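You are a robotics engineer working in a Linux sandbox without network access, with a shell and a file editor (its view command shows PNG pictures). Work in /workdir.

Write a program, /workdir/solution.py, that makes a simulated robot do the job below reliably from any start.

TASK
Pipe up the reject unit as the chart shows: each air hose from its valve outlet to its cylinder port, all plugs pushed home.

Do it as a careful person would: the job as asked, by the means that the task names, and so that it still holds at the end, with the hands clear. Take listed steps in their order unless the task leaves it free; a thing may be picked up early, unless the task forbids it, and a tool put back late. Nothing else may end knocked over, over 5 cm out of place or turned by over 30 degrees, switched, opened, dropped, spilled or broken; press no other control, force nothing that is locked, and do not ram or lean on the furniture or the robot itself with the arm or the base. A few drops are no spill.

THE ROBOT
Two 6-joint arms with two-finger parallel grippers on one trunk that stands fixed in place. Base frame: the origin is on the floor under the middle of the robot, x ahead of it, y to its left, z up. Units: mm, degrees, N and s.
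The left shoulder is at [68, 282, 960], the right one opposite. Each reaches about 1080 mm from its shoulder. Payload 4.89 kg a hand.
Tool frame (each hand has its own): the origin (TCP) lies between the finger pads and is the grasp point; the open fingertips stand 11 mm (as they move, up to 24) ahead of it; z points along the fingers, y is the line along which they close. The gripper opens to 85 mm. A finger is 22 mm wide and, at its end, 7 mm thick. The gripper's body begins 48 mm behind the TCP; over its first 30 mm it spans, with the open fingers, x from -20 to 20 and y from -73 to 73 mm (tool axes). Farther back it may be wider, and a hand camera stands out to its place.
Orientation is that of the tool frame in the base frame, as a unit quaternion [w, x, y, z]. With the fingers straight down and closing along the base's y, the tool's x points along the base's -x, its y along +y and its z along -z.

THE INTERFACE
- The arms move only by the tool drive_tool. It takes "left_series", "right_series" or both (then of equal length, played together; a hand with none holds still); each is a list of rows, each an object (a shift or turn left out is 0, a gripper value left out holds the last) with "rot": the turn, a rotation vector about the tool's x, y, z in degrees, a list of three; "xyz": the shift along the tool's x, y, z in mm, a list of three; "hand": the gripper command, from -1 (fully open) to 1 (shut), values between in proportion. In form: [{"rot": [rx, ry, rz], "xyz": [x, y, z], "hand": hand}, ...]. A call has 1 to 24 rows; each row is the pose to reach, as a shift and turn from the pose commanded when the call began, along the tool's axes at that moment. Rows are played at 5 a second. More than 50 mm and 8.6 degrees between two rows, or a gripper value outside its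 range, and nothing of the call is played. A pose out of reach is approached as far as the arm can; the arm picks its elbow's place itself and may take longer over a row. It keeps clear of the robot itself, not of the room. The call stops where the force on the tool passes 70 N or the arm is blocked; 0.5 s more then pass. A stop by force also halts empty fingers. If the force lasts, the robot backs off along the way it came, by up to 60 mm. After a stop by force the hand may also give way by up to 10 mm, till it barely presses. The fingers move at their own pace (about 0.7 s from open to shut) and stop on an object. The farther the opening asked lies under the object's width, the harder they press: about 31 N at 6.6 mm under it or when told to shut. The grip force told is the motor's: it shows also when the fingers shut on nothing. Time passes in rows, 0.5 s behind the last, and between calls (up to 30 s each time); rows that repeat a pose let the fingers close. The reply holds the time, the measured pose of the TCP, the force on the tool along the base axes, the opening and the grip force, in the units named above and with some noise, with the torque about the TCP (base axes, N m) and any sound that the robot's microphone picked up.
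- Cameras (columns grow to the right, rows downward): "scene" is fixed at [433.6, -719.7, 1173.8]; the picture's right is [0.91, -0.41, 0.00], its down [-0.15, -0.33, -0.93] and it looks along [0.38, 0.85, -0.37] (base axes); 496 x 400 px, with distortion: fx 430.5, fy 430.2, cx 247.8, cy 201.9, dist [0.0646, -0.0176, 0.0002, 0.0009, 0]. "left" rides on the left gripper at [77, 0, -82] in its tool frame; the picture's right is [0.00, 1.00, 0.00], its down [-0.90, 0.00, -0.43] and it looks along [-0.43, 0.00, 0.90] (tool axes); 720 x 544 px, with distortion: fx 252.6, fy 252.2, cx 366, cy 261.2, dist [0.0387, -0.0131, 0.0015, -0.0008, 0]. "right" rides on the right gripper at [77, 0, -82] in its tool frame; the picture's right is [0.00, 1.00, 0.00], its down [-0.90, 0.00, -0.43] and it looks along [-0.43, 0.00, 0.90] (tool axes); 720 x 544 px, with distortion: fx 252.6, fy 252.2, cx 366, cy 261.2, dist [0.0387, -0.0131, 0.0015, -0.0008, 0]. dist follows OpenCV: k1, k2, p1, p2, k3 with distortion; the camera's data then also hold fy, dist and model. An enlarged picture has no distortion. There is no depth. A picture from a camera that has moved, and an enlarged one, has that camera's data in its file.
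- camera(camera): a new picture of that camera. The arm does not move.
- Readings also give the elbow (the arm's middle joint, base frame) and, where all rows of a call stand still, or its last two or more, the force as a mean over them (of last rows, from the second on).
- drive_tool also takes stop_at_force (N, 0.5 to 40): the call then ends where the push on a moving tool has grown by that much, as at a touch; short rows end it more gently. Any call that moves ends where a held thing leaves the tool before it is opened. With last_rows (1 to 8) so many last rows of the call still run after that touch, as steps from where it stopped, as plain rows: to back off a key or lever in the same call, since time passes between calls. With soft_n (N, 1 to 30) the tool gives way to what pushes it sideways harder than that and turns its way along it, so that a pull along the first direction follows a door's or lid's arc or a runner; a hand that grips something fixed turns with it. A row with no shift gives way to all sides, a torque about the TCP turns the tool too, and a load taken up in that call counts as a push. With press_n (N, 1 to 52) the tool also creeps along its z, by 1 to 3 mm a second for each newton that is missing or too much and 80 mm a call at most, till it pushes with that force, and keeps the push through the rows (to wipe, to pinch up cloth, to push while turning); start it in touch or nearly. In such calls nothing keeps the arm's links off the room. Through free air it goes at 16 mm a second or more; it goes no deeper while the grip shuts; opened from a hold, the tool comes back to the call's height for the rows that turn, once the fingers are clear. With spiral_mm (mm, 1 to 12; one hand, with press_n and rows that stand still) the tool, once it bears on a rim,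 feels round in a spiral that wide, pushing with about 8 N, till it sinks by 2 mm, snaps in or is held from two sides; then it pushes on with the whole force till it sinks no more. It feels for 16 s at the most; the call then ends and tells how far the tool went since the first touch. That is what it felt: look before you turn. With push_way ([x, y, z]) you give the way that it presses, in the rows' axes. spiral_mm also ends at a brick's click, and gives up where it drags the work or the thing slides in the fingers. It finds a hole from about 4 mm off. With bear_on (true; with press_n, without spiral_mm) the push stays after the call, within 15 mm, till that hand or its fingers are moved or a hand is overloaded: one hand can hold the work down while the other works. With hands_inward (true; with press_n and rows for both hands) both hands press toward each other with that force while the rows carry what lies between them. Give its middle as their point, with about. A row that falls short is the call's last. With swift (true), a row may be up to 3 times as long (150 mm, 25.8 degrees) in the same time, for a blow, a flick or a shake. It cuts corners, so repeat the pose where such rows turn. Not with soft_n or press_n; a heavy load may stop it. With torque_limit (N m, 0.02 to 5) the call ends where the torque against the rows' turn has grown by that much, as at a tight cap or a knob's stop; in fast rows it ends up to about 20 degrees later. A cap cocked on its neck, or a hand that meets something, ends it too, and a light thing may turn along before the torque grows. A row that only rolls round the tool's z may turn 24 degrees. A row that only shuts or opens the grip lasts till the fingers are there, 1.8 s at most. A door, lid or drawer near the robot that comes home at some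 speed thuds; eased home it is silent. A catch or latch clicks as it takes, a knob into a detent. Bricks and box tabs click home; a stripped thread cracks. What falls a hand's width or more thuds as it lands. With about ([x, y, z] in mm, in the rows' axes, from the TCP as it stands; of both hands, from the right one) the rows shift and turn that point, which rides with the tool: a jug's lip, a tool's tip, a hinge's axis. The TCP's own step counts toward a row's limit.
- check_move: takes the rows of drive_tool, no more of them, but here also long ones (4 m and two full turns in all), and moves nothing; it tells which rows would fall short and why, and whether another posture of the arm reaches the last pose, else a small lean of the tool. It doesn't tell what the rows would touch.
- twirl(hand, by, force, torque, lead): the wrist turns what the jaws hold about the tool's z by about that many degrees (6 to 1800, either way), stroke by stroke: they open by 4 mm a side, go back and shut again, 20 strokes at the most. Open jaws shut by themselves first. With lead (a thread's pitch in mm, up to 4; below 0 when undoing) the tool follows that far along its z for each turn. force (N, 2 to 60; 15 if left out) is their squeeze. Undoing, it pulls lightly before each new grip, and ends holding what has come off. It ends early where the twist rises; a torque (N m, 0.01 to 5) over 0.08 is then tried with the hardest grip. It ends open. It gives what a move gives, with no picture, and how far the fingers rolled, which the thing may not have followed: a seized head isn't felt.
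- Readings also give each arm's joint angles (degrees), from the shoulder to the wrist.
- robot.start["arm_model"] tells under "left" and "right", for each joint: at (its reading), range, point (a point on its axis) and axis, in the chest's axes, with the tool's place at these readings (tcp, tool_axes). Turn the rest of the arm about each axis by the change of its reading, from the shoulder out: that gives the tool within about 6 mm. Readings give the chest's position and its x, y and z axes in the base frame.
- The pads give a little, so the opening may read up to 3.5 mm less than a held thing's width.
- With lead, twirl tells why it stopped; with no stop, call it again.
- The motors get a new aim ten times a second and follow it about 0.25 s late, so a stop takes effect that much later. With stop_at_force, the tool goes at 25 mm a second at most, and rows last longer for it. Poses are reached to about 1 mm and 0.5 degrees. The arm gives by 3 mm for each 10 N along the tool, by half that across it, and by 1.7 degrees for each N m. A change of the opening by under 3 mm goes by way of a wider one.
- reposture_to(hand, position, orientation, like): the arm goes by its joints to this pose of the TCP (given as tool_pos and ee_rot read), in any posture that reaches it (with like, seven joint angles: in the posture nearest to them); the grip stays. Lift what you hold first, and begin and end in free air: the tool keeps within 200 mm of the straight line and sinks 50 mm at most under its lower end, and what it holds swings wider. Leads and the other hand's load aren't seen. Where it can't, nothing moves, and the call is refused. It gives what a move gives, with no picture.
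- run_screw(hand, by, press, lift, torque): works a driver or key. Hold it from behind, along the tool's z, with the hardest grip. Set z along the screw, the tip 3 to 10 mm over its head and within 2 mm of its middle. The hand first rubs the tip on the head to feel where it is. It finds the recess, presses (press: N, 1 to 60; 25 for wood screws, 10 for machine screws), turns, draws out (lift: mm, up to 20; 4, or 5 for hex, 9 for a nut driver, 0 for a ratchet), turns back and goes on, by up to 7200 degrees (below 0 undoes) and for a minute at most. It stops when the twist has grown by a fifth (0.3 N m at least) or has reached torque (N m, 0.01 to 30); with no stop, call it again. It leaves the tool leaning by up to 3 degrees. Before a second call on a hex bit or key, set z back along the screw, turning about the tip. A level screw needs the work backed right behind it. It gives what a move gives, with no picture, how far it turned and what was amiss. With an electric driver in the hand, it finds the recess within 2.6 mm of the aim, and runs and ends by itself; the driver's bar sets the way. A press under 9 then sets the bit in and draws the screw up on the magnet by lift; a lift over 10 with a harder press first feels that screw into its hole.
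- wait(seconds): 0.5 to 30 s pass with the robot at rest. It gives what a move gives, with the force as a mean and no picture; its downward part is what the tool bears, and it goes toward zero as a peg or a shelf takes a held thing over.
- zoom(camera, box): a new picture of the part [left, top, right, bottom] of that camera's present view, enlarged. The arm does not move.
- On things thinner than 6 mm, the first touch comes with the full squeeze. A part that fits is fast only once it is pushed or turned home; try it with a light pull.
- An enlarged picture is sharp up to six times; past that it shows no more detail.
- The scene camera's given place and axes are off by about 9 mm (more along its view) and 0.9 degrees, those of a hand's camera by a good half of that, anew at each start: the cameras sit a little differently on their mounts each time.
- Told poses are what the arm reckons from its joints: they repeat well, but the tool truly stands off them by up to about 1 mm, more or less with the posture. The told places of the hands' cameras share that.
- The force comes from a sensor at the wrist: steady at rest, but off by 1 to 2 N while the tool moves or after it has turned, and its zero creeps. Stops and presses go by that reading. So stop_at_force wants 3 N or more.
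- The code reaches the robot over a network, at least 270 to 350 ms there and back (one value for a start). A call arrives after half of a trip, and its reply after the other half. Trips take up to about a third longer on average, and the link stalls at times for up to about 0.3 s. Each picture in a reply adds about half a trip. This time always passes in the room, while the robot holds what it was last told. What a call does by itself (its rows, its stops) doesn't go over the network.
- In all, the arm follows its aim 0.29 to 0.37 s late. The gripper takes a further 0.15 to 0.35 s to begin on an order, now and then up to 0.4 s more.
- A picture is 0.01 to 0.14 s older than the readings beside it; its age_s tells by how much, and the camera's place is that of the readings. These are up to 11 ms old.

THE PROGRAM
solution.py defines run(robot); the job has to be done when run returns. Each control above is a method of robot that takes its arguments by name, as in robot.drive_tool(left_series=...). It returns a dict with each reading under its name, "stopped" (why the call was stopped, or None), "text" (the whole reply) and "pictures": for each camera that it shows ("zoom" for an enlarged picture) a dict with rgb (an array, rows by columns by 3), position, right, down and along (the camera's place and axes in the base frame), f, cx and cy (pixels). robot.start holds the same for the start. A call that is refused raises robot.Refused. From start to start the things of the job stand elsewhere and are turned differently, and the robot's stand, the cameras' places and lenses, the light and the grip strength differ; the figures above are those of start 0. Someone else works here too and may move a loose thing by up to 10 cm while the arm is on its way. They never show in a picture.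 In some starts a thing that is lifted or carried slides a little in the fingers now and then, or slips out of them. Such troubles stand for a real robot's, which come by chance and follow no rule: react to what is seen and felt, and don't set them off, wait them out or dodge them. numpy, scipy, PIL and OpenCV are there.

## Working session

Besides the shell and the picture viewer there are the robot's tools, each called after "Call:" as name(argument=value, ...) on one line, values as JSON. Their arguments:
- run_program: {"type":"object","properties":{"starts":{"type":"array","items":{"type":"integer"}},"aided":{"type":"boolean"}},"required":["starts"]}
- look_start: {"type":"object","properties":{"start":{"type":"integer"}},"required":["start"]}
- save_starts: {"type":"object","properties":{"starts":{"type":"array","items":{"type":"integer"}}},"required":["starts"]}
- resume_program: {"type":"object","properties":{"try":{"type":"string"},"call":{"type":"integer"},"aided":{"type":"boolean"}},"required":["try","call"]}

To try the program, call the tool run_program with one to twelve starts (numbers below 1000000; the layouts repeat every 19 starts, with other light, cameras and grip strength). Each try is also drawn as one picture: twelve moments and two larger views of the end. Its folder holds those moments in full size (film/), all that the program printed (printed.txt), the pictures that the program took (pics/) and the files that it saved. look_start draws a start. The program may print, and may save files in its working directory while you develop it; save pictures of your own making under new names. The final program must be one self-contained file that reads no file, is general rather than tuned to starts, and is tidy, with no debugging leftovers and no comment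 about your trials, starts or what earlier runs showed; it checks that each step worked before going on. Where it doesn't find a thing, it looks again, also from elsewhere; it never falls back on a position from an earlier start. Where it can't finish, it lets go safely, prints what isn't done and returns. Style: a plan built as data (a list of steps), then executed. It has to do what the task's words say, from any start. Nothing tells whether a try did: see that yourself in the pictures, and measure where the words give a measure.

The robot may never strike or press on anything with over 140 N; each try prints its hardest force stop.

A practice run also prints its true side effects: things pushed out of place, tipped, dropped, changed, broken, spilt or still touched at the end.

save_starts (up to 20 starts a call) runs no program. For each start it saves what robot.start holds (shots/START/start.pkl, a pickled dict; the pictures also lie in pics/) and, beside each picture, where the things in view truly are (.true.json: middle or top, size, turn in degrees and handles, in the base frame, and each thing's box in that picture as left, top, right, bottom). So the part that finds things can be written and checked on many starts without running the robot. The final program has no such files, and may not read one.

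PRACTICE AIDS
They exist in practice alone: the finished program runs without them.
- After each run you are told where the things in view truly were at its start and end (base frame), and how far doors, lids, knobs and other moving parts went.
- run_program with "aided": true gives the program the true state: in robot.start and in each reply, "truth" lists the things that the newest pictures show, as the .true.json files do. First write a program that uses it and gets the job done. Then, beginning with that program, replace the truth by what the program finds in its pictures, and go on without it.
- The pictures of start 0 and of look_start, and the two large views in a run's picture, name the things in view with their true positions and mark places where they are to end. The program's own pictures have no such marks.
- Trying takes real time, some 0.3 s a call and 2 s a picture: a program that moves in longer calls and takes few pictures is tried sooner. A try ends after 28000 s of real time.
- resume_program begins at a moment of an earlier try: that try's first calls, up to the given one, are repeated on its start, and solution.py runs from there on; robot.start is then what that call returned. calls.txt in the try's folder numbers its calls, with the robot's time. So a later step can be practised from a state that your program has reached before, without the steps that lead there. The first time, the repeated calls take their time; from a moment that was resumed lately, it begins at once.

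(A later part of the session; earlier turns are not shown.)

Call:
run_program(starts=[3021,3022,3023,3024,3027,3031,3033,3034,3035,3036,3037,3039])

```text
start 3021: the program ran to its end; ended at 842 s after 302 calls; force stops 0; side effects: none; picture: runs/047_start3021/film.png
truly, at the start (base frame, mm): red air hose middle [779.0, 389.0, 743.0]; red hose plug middle [794.0, 274.0, 747.0], turned -162.0 degrees; red hose plug middle [836.0, 288.0, 747.0], turned -162.0 degrees; yellow air hose middle [689.0, 189.0, 743.0]; yellow hose plug middle [725.0, 79.0, 747.0], turned -151.0 degrees; yellow hose plug middle [763.0, 100.0, 747.0], turned -151.0 degrees; blue air hose middle [807.0, -234.0, 743.0]; blue hose plug middle [798.0, -118.0, 747.0], turned -7.0 degrees; blue hose plug middle [842.0, -123.0, 747.0], turned -7.0 degrees; green air hose middle [673.0, -290.0, 743.0]; green hose plug middle [689.0, -175.0, 747.0], turned -19.0 degrees; green hose plug middle [731.0, -190.0, 747.0], turned -19.0 degrees
truly, at the end (base frame, mm): red air hose middle [745.0, 204.0, 764.0]; red hose plug middle [850.0, 125.0, 788.0], turned -90.0 degrees; red hose plug middle [850.0, 290.0, 788.0], turned -90.0 degrees; yellow air hose middle [768.0, -20.0, 771.0]; yellow hose plug middle [850.0, -110.0, 788.0], turned 90.0 degrees; yellow hose plug middle [850.0, 75.0, 788.0], turned -90.0 degrees; blue air hose middle [763.0, 117.0, 765.0]; blue hose plug middle [850.0, 25.0, 788.0], turned -90.0 degrees; blue hose plug middle [850.0, 210.0, 788.0], turned -90.0 degrees; green air hose middle [746.0, -113.0, 771.0]; green hose plug middle [850.0, -190.0, 788.0], turned 91.0 degrees; green hose plug middle [850.0, -25.0, 788.0], turned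 -90.0 degrees
Done: all hoses are connected and all plugs are home.

start 3022: the program ran to its end; ended at 781 s after 285 calls; force stops 0; side effects: none; picture: runs/047_start3022/film.png
truly, at the start (base frame, mm): red air hose middle [814.0, 198.0, 743.0]; red hose plug middle [798.0, 83.0, 747.0], turned -177.0 degrees; red hose plug middle [842.0, 85.0, 747.0], turned -177.0 degrees; yellow air hose middle [737.0, 247.0, 743.0]; yellow hose plug middle [677.0, 147.0, 747.0], turned 160.0 degrees; yellow hose plug middle [718.0, 132.0, 747.0], turned 160.0 degrees; blue air hose middle [845.0, -148.0, 765.0]; blue hose plug middle [794.0, -53.0, 747.0], turned 21.0 degrees; blue hose plug middle [835.0, -37.0, 747.0], turned 21.0 degrees; green air hose middle [747.0, -317.0, 743.0]; green hose plug middle [696.0, -212.0, 747.0], turned 15.0 degrees; green hose plug middle [739.0, -201.0, 747.0], turned 15.0 degrees
truly, at the end (base frame, mm): red air hose middle [745.0, 155.0, 764.0]; red hose plug middle [850.0, 75.0, 788.0], turned -90.0 degrees; red hose plug middle [850.0, 240.0, 788.0], turned -90.0 degrees; yellow air hose middle [768.0, -68.0, 771.0]; yellow hose plug middle [850.0, -160.0, 788.0], turned 90.0 degrees; yellow hose plug middle [850.0, 25.0, 788.0], turned -89.0 degrees; blue air hose middle [771.0, 63.0, 764.0]; blue hose plug middle [850.0, -25.0, 788.0], turned -90.0 degrees; blue hose plug middle [850.0, 160.0, 788.0], turned -90.0 degrees; green air hose middle [747.0, -162.0, 772.0]; green hose plug middle [850.0, -240.0, 788.0], turned 90.0 degrees; green hose plug middle [850.0, -75.0, 788.0], turned -89.0 degrees
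Done: all hoses are connected and all plugs are home.

start 3023: the program ran to its end; ended at 794 s after 284 calls; force stops 0; side effects: none; picture: runs/047_start3023/film.png
truly, at the start (base frame, mm): red air hose middle [665.0, 224.0, 743.0]; red hose plug middle [678.0, 109.0, 747.0], turned -163.0 degrees; red hose plug middle [719.0, 121.0, 747.0], turned -163.0 degrees; yellow air hose middle [791.0, 359.0, 743.0]; yellow hose plug middle [746.0, 251.0, 747.0], turned 168.0 degrees; yellow hose plug middle [789.0, 242.0, 747.0], turned 168.0 degrees; blue air hose middle [766.0, -160.0, 743.0]; blue hose plug middle [739.0, -47.0, 747.0], turned 1.0 degrees; blue hose plug middle [783.0, -45.0, 747.0], turned 2.0 degrees; green air hose middle [730.0, -262.0, 743.0]; green hose plug middle [679.0, -159.0, 747.0], turned 17.0 degrees; green hose plug middle [720.0, -146.0, 747.0], turned 10.0 degrees
truly, at the end (base frame, mm): red air hose middle [695.0, 154.0, 764.0]; red hose plug middle [800.0, 75.0, 788.0], turned -90.0 degrees; red hose plug middle [800.0, 240.0, 788.0], turned -89.0 degrees; yellow air hose middle [718.0, -69.0, 771.0]; yellow hose plug middle [800.0, -160.0, 788.0], turned 89.0 degrees; yellow hose plug middle [800.0, 25.0, 788.0], turned -90.0 degrees; blue air hose middle [713.0, 67.0, 764.0]; blue hose plug middle [800.0, -25.0, 788.0], turned -90.0 degrees; blue hose plug middle [800.0, 160.0, 788.0], turned -90.0 degrees; green air hose middle [701.0, -159.0, 773.0]; green hose plug middle [800.0, -240.0, 788.0], turned -91.0 degrees; green hose plug middle [800.0, -75.0, 788.0], turned -90.0 degrees
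Done: all hoses are connected and all plugs are home.

start 3024: the program ran to its end; ended at 835 s after 309 calls; force stops 0; side effects: none; picture: runs/047_start3024/film.png
truly, at the start (base frame, mm): red air hose middle [795.0, 238.0, 743.0]; red hose plug middle [745.0, 145.0, 747.0], turned 145.0 degrees; red hose plug middle [780.0, 120.0, 747.0], turned 145.0 degrees; yellow air hose middle [694.0, 176.0, 743.0]; yellow hose plug middle [640.0, 73.0, 747.0], turned 163.0 degrees; yellow hose plug middle [682.0, 60.0, 747.0], turned 163.0 degrees; blue air hose middle [702.0, -214.0, 743.0]; blue hose plug middle [719.0, -99.0, 747.0], turned -19.0 degrees; blue hose plug middle [760.0, -113.0, 747.0], turned -19.0 degrees; green air hose middle [722.0, -339.0, 743.0]; green hose plug middle [648.0, -249.0, 747.0], turned 28.0 degrees; green hose plug middle [687.0, -228.0, 747.0], turned 29.0 degrees
truly, at the end (base frame, mm): red air hose middle [698.0, 140.0, 763.0]; red hose plug middle [800.0, 75.0, 788.0], turned -90.0 degrees; red hose plug middle [800.0, 240.0, 787.0], turned -89.0 degrees; yellow air hose middle [713.0, -68.0, 765.0]; yellow hose plug middle [800.0, 25.0, 788.0], turned -90.0 degrees; yellow hose plug middle [800.0, -160.0, 788.0], turned -90.0 degrees; blue air hose middle [714.0, 67.0, 763.0]; blue hose plug middle [800.0, -25.0, 788.0], turned -91.0 degrees; blue hose plug middle [800.0, 160.0, 788.0], turned -90.0 degrees; green air hose middle [709.0, -155.0, 767.0]; green hose plug middle [800.0, -240.0, 788.0], turned -90.0 degrees; green hose plug middle [800.0, -75.0, 788.0], turned -90.0 degrees
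Done: all hoses are connected and all plugs are home.

start 3027: the program ran to its end; ended at 801 s after 296 calls; force stops 0; side effects: none; picture: runs/047_start3027/film.png
truly, at the start (base frame, mm): red air hose middle [827.0, 194.0, 743.0]; red hose plug middle [790.0, 83.0, 747.0], turned 172.0 degrees; red hose plug middle [834.0, 77.0, 747.0], turned 172.0 degrees; yellow air hose middle [733.0, 312.0, 743.0]; yellow hose plug middle [680.0, 208.0, 747.0], turned 164.0 degrees; yellow hose plug middle [723.0, 196.0, 747.0], turned 164.0 degrees; blue air hose middle [842.0, -184.0, 743.0]; blue hose plug middle [805.0, -74.0, 747.0], turned 8.0 degrees; blue hose plug middle [848.0, -68.0, 747.0], turned 8.0 degrees; green air hose middle [734.0, -287.0, 743.0]; green hose plug middle [707.0, -174.0, 747.0], turned 2.0 degrees; green hose plug middle [752.0, -172.0, 747.0], turned 2.0 degrees
truly, at the end (base frame, mm): red air hose middle [748.0, 164.0, 769.0]; red hose plug middle [850.0, 240.0, 788.0], turned 90.0 degrees; red hose plug middle [850.0, 75.0, 788.0], turned -90.0 degrees; yellow air hose middle [762.0, -67.0, 766.0]; yellow hose plug middle [850.0, 25.0, 788.0], turned -90.0 degrees; yellow hose plug middle [850.0, -160.0, 788.0], turned -90.0 degrees; blue air hose middle [763.0, 67.0, 765.0]; blue hose plug middle [850.0, -25.0, 788.0], turned -90.0 degrees; blue hose plug middle [850.0, 160.0, 788.0], turned -90.0 degrees; green air hose middle [747.0, -162.0, 770.0]; green hose plug middle [850.0, -240.0, 788.0], turned 90.0 degrees; green hose plug middle [850.0, -75.0, 788.0], turned -90.0 degrees
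Done: all hoses are connected and all plugs are home.

start 3031: the program ran to its end; ended at 790 s after 284 calls; force stops 0; side effects: none; picture: runs/047_start3031/film.png
truly, at the start (base frame, mm): red air hose middle [759.0, 271.0, 743.0]; red hose plug middle [716.0, 163.0, 747.0], turned 169.0 degrees; red hose plug middle [759.0, 155.0, 747.0], turned 169.0 degrees; yellow air hose middle [580.0, 312.0, 742.0]; yellow hose plug middle [609.0, 199.0, 747.0], turned -154.0 degrees; yellow hose plug middle [649.0, 218.0, 747.0], turned -154.0 degrees; blue air hose middle [787.0, -192.0, 743.0]; blue hose plug middle [747.0, -83.0, 747.0], turned 9.0 degrees; blue hose plug middle [790.0, -76.0, 747.0], turned 9.0 degrees; green air hose middle [782.0, -312.0, 744.0]; green hose plug middle [754.0, -200.0, 747.0], turned 3.0 degrees; green hose plug middle [798.0, -197.0, 747.0], turned 3.0 degrees
truly, at the end (base frame, mm): red air hose middle [695.0, 155.0, 764.0]; red hose plug middle [800.0, 75.0, 788.0], turned -90.0 degrees; red hose plug middle [800.0, 240.0, 788.0], turned -90.0 degrees; yellow air hose middle [713.0, -66.0, 766.0]; yellow hose plug middle [800.0, 25.0, 788.0], turned -90.0 degrees; yellow hose plug middle [800.0, -160.0, 788.0], turned -90.0 degrees; blue air hose middle [714.0, 67.0, 764.0]; blue hose plug middle [800.0, -25.0, 788.0], turned -90.0 degrees; blue hose plug middle [800.0, 160.0, 788.0], turned -90.0 degrees; green air hose middle [696.0, -162.0, 769.0]; green hose plug middle [800.0, -240.0, 788.0], turned 90.0 degrees; green hose plug middle [799.0, -75.0, 787.0], turned -90.0 degrees
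Done: all hoses are connected and all plugs are home.

start 3033: the program ran to its end; ended at 793 s after 285 calls; force stops 0; side effects: none; picture: runs/047_start3033/film.png
truly, at the start (base frame, mm): red air hose middle [720.0, 204.0, 743.0]; red hose plug middle [654.0, 105.0, 747.0], turned -180.0 degrees; red hose plug middle [697.0, 105.0, 747.0], turned -180.0 degrees; yellow air hose middle [676.0, 329.0, 743.0]; yellow hose plug middle [657.0, 214.0, 747.0], turned -179.0 degrees; yellow hose plug middle [701.0, 215.0, 747.0], turned -179.0 degrees; blue air hose middle [721.0, -316.0, 744.0]; blue hose plug middle [721.0, -200.0, 747.0], turned -12.0 degrees; blue hose plug middle [765.0, -208.0, 747.0], turned -11.0 degrees; green air hose middle [686.0, -243.0, 743.0]; green hose plug middle [640.0, -136.0, 747.0], turned 12.0 degrees; green hose plug middle [683.0, -127.0, 747.0], turned 12.0 degrees
truly, at the end (base frame, mm): red air hose middle [701.0, 152.0, 771.0]; red hose plug middle [800.0, 240.0, 788.0], turned 90.0 degrees; red hose plug middle [800.0, 75.0, 788.0], turned -89.0 degrees; yellow air hose middle [712.0, -65.0, 766.0]; yellow hose plug middle [800.0, 25.0, 788.0], turned -89.0 degrees; yellow hose plug middle [800.0, -160.0, 788.0], turned -90.0 degrees; blue air hose middle [718.0, 70.0, 769.0]; blue hose plug middle [800.0, -25.0, 788.0], turned 90.0 degrees; blue hose plug middle [800.0, 160.0, 788.0], turned -91.0 degrees; green air hose middle [697.0, -163.0, 769.0]; green hose plug middle [800.0, -240.0, 788.0], turned 90.0 degrees; green hose plug middle [799.0, -75.0, 787.0], turned -90.0 degrees
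Done: all hoses are connected and all plugs are home.

start 3034: the program ran to its end; ended at 826 s after 300 calls; force stops 0; side effects: none; picture: runs/047_start3034/film.png
truly, at the start (base frame, mm): red air hose middle [768.0, 109.0, 743.0]; red hose plug middle [726.0, 0.0, 747.0], turned 170.0 degrees; red hose plug middle [769.0, -8.0, 747.0], turned 170.0 degrees; yellow air hose middle [605.0, 239.0, 743.0]; yellow hose plug middle [641.0, 128.0, 747.0], turned -151.0 degrees; yellow hose plug middle [679.0, 149.0, 747.0], turned -151.0 degrees; blue air hose middle [731.0, -275.0, 743.0]; blue hose plug middle [695.0, -164.0, 747.0], turned 7.0 degrees; blue hose plug middle [738.0, -159.0, 747.0], turned 7.0 degrees; green air hose middle [607.0, -339.0, 743.0]; green hose plug middle [613.0, -223.0, 747.0], turned -14.0 degrees; green hose plug middle [656.0, -234.0, 747.0], turned -14.0 degrees
truly, at the end (base frame, mm): red air hose middle [697.0, 64.0, 768.0]; red hose plug middle [800.0, 140.0, 788.0], turned 90.0 degrees; red hose plug middle [800.0, -25.0, 788.0], turned -90.0 degrees; yellow air hose middle [712.0, -165.0, 768.0]; yellow hose plug middle [800.0, -75.0, 788.0], turned -90.0 degrees; yellow hose plug middle [800.0, -260.0, 788.0], turned -90.0 degrees; blue air hose middle [713.0, -33.0, 764.0]; blue hose plug middle [800.0, -125.0, 788.0], turned -90.0 degrees; blue hose plug middle [800.0, 60.0, 788.0], turned -90.0 degrees; green air hose middle [696.0, -263.0, 772.0]; green hose plug middle [800.0, -340.0, 788.0], turned 91.0 degrees; green hose plug middle [800.0, -175.0, 788.0], turned -90.0 degrees
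Done: all hoses are connected and all plugs are home.

start 3035: the program ran to its end; ended at 870 s after 307 calls; force stops 0; side effects: none; picture: runs/047_start3035/film.png
truly, at the start (base frame, mm): red air hose middle [582.0, 187.0, 742.0]; red hose plug middle [606.0, 72.0, 747.0], turned -157.0 degrees; red hose plug middle [646.0, 90.0, 747.0], turned -157.0 degrees; yellow air hose middle [782.0, 236.0, 743.0]; yellow hose plug middle [733.0, 132.0, 747.0], turned 164.0 degrees; yellow hose plug middle [775.0, 118.0, 747.0], turned 164.0 degrees; blue air hose middle [630.0, -192.0, 744.0]; blue hose plug middle [644.0, -79.0, 747.0], turned -23.0 degrees; blue hose plug middle [688.0, -89.0, 747.0], turned -17.0 degrees; green air hose middle [601.0, -260.0, 745.0]; green hose plug middle [646.0, -154.0, 747.0], turned -34.0 degrees; green hose plug middle [685.0, -177.0, 747.0], turned -33.0 degrees
truly, at the end (base frame, mm): red air hose middle [694.0, 158.0, 766.0]; red hose plug middle [800.0, 240.0, 788.0], turned 89.0 degrees; red hose plug middle [800.0, 75.0, 788.0], turned 84.0 degrees; yellow air hose middle [718.0, -67.0, 772.0]; yellow hose plug middle [800.0, -160.0, 788.0], turned 90.0 degrees; yellow hose plug middle [800.0, 25.0, 788.0], turned -90.0 degrees; blue air hose middle [717.0, 68.0, 771.0]; blue hose plug middle [800.0, 160.0, 788.0], turned 88.0 degrees; blue hose plug middle [800.0, -25.0, 788.0], turned -90.0 degrees; green air hose middle [697.0, -162.0, 773.0]; green hose plug middle [800.0, -240.0, 788.0], turned 90.0 degrees; green hose plug middle [800.0, -75.0, 788.0], turned -90.0 degrees
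Done: all hoses are connected and all plugs are home.

start 3036: the program ran to its end; ended at 824 s after 300 calls; force stops 0; side effects: none; picture: runs/047_start3036/film.png
truly, at the start (base frame, mm): red air hose middle [775.0, 95.0, 743.0]; red hose plug middle [727.0, -11.0, 747.0], turned 166.0 degrees; red hose plug middle [769.0, -22.0, 747.0], turned 166.0 degrees; yellow air hose middle [665.0, 84.0, 743.0]; yellow hose plug middle [643.0, -30.0, 747.0], turned 180.0 degrees; yellow hose plug middle [687.0, -31.0, 747.0], turned 180.0 degrees; blue air hose middle [720.0, -283.0, 746.0]; blue hose plug middle [698.0, -166.0, 747.0], turned -16.0 degrees; blue hose plug middle [740.0, -178.0, 747.0], turned -16.0 degrees; green air hose middle [747.0, -362.0, 743.0]; green hose plug middle [685.0, -264.0, 747.0], turned 21.0 degrees; green hose plug middle [727.0, -248.0, 747.0], turned 21.0 degrees
truly, at the end (base frame, mm): red air hose middle [695.0, 53.0, 765.0]; red hose plug middle [800.0, -25.0, 788.0], turned -90.0 degrees; red hose plug middle [800.0, 140.0, 788.0], turned -90.0 degrees; yellow air hose middle [711.0, -164.0, 770.0]; yellow hose plug middle [800.0, -75.0, 788.0], turned -90.0 degrees; yellow hose plug middle [800.0, -260.0, 788.0], turned -90.0 degrees; blue air hose middle [717.0, -34.0, 770.0]; blue hose plug middle [800.0, 60.0, 788.0], turned 90.0 degrees; blue hose plug middle [800.0, -125.0, 788.0], turned -90.0 degrees; green air hose middle [696.0, -261.0, 771.0]; green hose plug middle [800.0, -340.0, 788.0], turned 91.0 degrees; green hose plug middle [800.0, -175.0, 788.0], turned -90.0 degrees
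Done: all hoses are connected and all plugs are home.

start 3037: the program ran to its end; ended at 814 s after 299 calls; force stops 0; side effects: none; picture: runs/047_start3037/film.png
truly, at the start (base frame, mm): red air hose middle [764.0, 129.0, 743.0]; red hose plug middle [688.0, 37.0, 747.0], turned 166.0 degrees; red hose plug middle [730.0, 26.0, 747.0], turned 166.0 degrees; yellow air hose middle [688.0, 262.0, 743.0]; yellow hose plug middle [712.0, 149.0, 747.0], turned -157.0 degrees; yellow hose plug middle [753.0, 166.0, 747.0], turned -157.0 degrees; blue air hose middle [777.0, -232.0, 743.0]; blue hose plug middle [782.0, -112.0, 747.0], turned -29.0 degrees; blue hose plug middle [820.0, -134.0, 747.0], turned -29.0 degrees; green air hose middle [723.0, -339.0, 743.0]; green hose plug middle [705.0, -224.0, 747.0], turned -2.0 degrees; green hose plug middle [750.0, -226.0, 747.0], turned -2.0 degrees
truly, at the end (base frame, mm): red air hose middle [748.0, 107.0, 770.0]; red hose plug middle [850.0, 190.0, 788.0], turned 90.0 degrees; red hose plug middle [850.0, 25.0, 787.0], turned -89.0 degrees; yellow air hose middle [764.0, -116.0, 765.0]; yellow hose plug middle [850.0, -25.0, 788.0], turned -89.0 degrees; yellow hose plug middle [850.0, -210.0, 788.0], turned -90.0 degrees; blue air hose middle [764.0, 20.0, 765.0]; blue hose plug middle [850.0, -75.0, 788.0], turned -90.0 degrees; blue hose plug middle [850.0, 110.0, 788.0], turned -90.0 degrees; green air hose middle [745.0, -204.0, 764.0]; green hose plug middle [850.0, -125.0, 788.0], turned -90.0 degrees; green hose plug middle [850.0, -290.0, 788.0], turned -90.0 degrees
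Done: all hoses are connected and all plugs are home.

start 3039: the program ran to its end; ended at 780 s after 284 calls; force stops 0; side effects: none; picture: runs/047_start3039/film.png
truly, at the start (base frame, mm): red air hose middle [698.0, 174.0, 746.0]; red hose plug middle [742.0, 69.0, 747.0], turned -146.0 degrees; red hose plug middle [779.0, 93.0, 747.0], turned -146.0 degrees; yellow air hose middle [688.0, 278.0, 743.0]; yellow hose plug middle [637.0, 173.0, 747.0], turned 165.0 degrees; yellow hose plug middle [679.0, 162.0, 747.0], turned 165.0 degrees; blue air hose middle [629.0, -177.0, 743.0]; blue hose plug middle [648.0, -62.0, 747.0], turned -20.0 degrees; blue hose plug middle [689.0, -77.0, 747.0], turned -20.0 degrees; green air hose middle [782.0, -248.0, 743.0]; green hose plug middle [758.0, -134.0, 747.0], turned 1.0 degrees; green hose plug middle [802.0, -134.0, 747.0], turned 1.0 degrees
truly, at the end (base frame, mm): red air hose middle [695.0, 154.0, 764.0]; red hose plug middle [800.0, 75.0, 788.0], turned -90.0 degrees; red hose plug middle [800.0, 240.0, 788.0], turned -90.0 degrees; yellow air hose middle [713.0, -65.0, 766.0]; yellow hose plug middle [800.0, 25.0, 788.0], turned -90.0 degrees; yellow hose plug middle [800.0, -160.0, 788.0], turned -90.0 degrees; blue air hose middle [718.0, 69.0, 768.0]; blue hose plug middle [800.0, 160.0, 788.0], turned 90.0 degrees; blue hose plug middle [800.0, -24.0, 788.0], turned -91.0 degrees; green air hose middle [695.0, -154.0, 764.0]; green hose plug middle [800.0, -75.0, 788.0], turned -90.0 degrees; green hose plug middle [800.0, -240.0, 788.0], turned -90.0 degrees
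Done: all hoses are connected and all plugs are home.
```

```bash
cd /workdir; cmp solution.py runs/047_start3021/solution.py && echo same; python3 - <<'E'
import cv2,numpy as np,glob
T=[]
for d in sorted(glob.glob('runs/047_start*')):
    Z=sorted(glob.glob(d+'/pics/*zoom.png'))[-2:]
    t=np.hstack([cv2.resize(cv2.imread(f)[20:280],(400,144),interpolation=cv2.INTER_AREA) for f in Z[::-1]])
    cv2.putText(t,d[-4:],(60,20),0,0.6,(255,255,255),2); T.append(t)
cv2.imwrite('w/m.png',np.vstack([np.hstack(T[i:i+2]) for i in range(0,12,2)]))
E
```

```text
same
```

View /workdir/w/m.png

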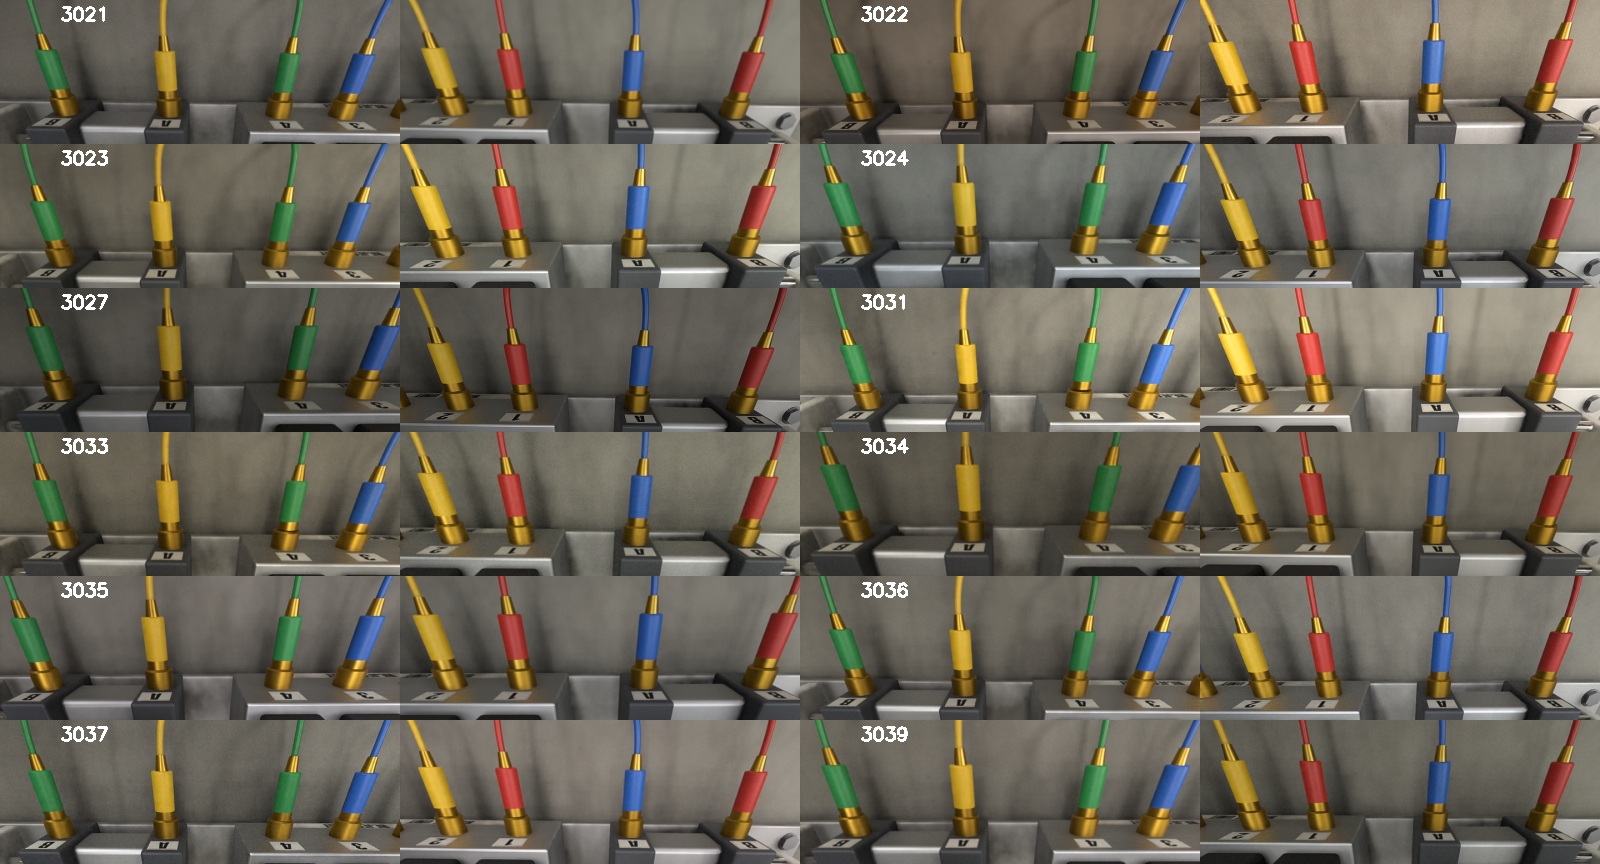

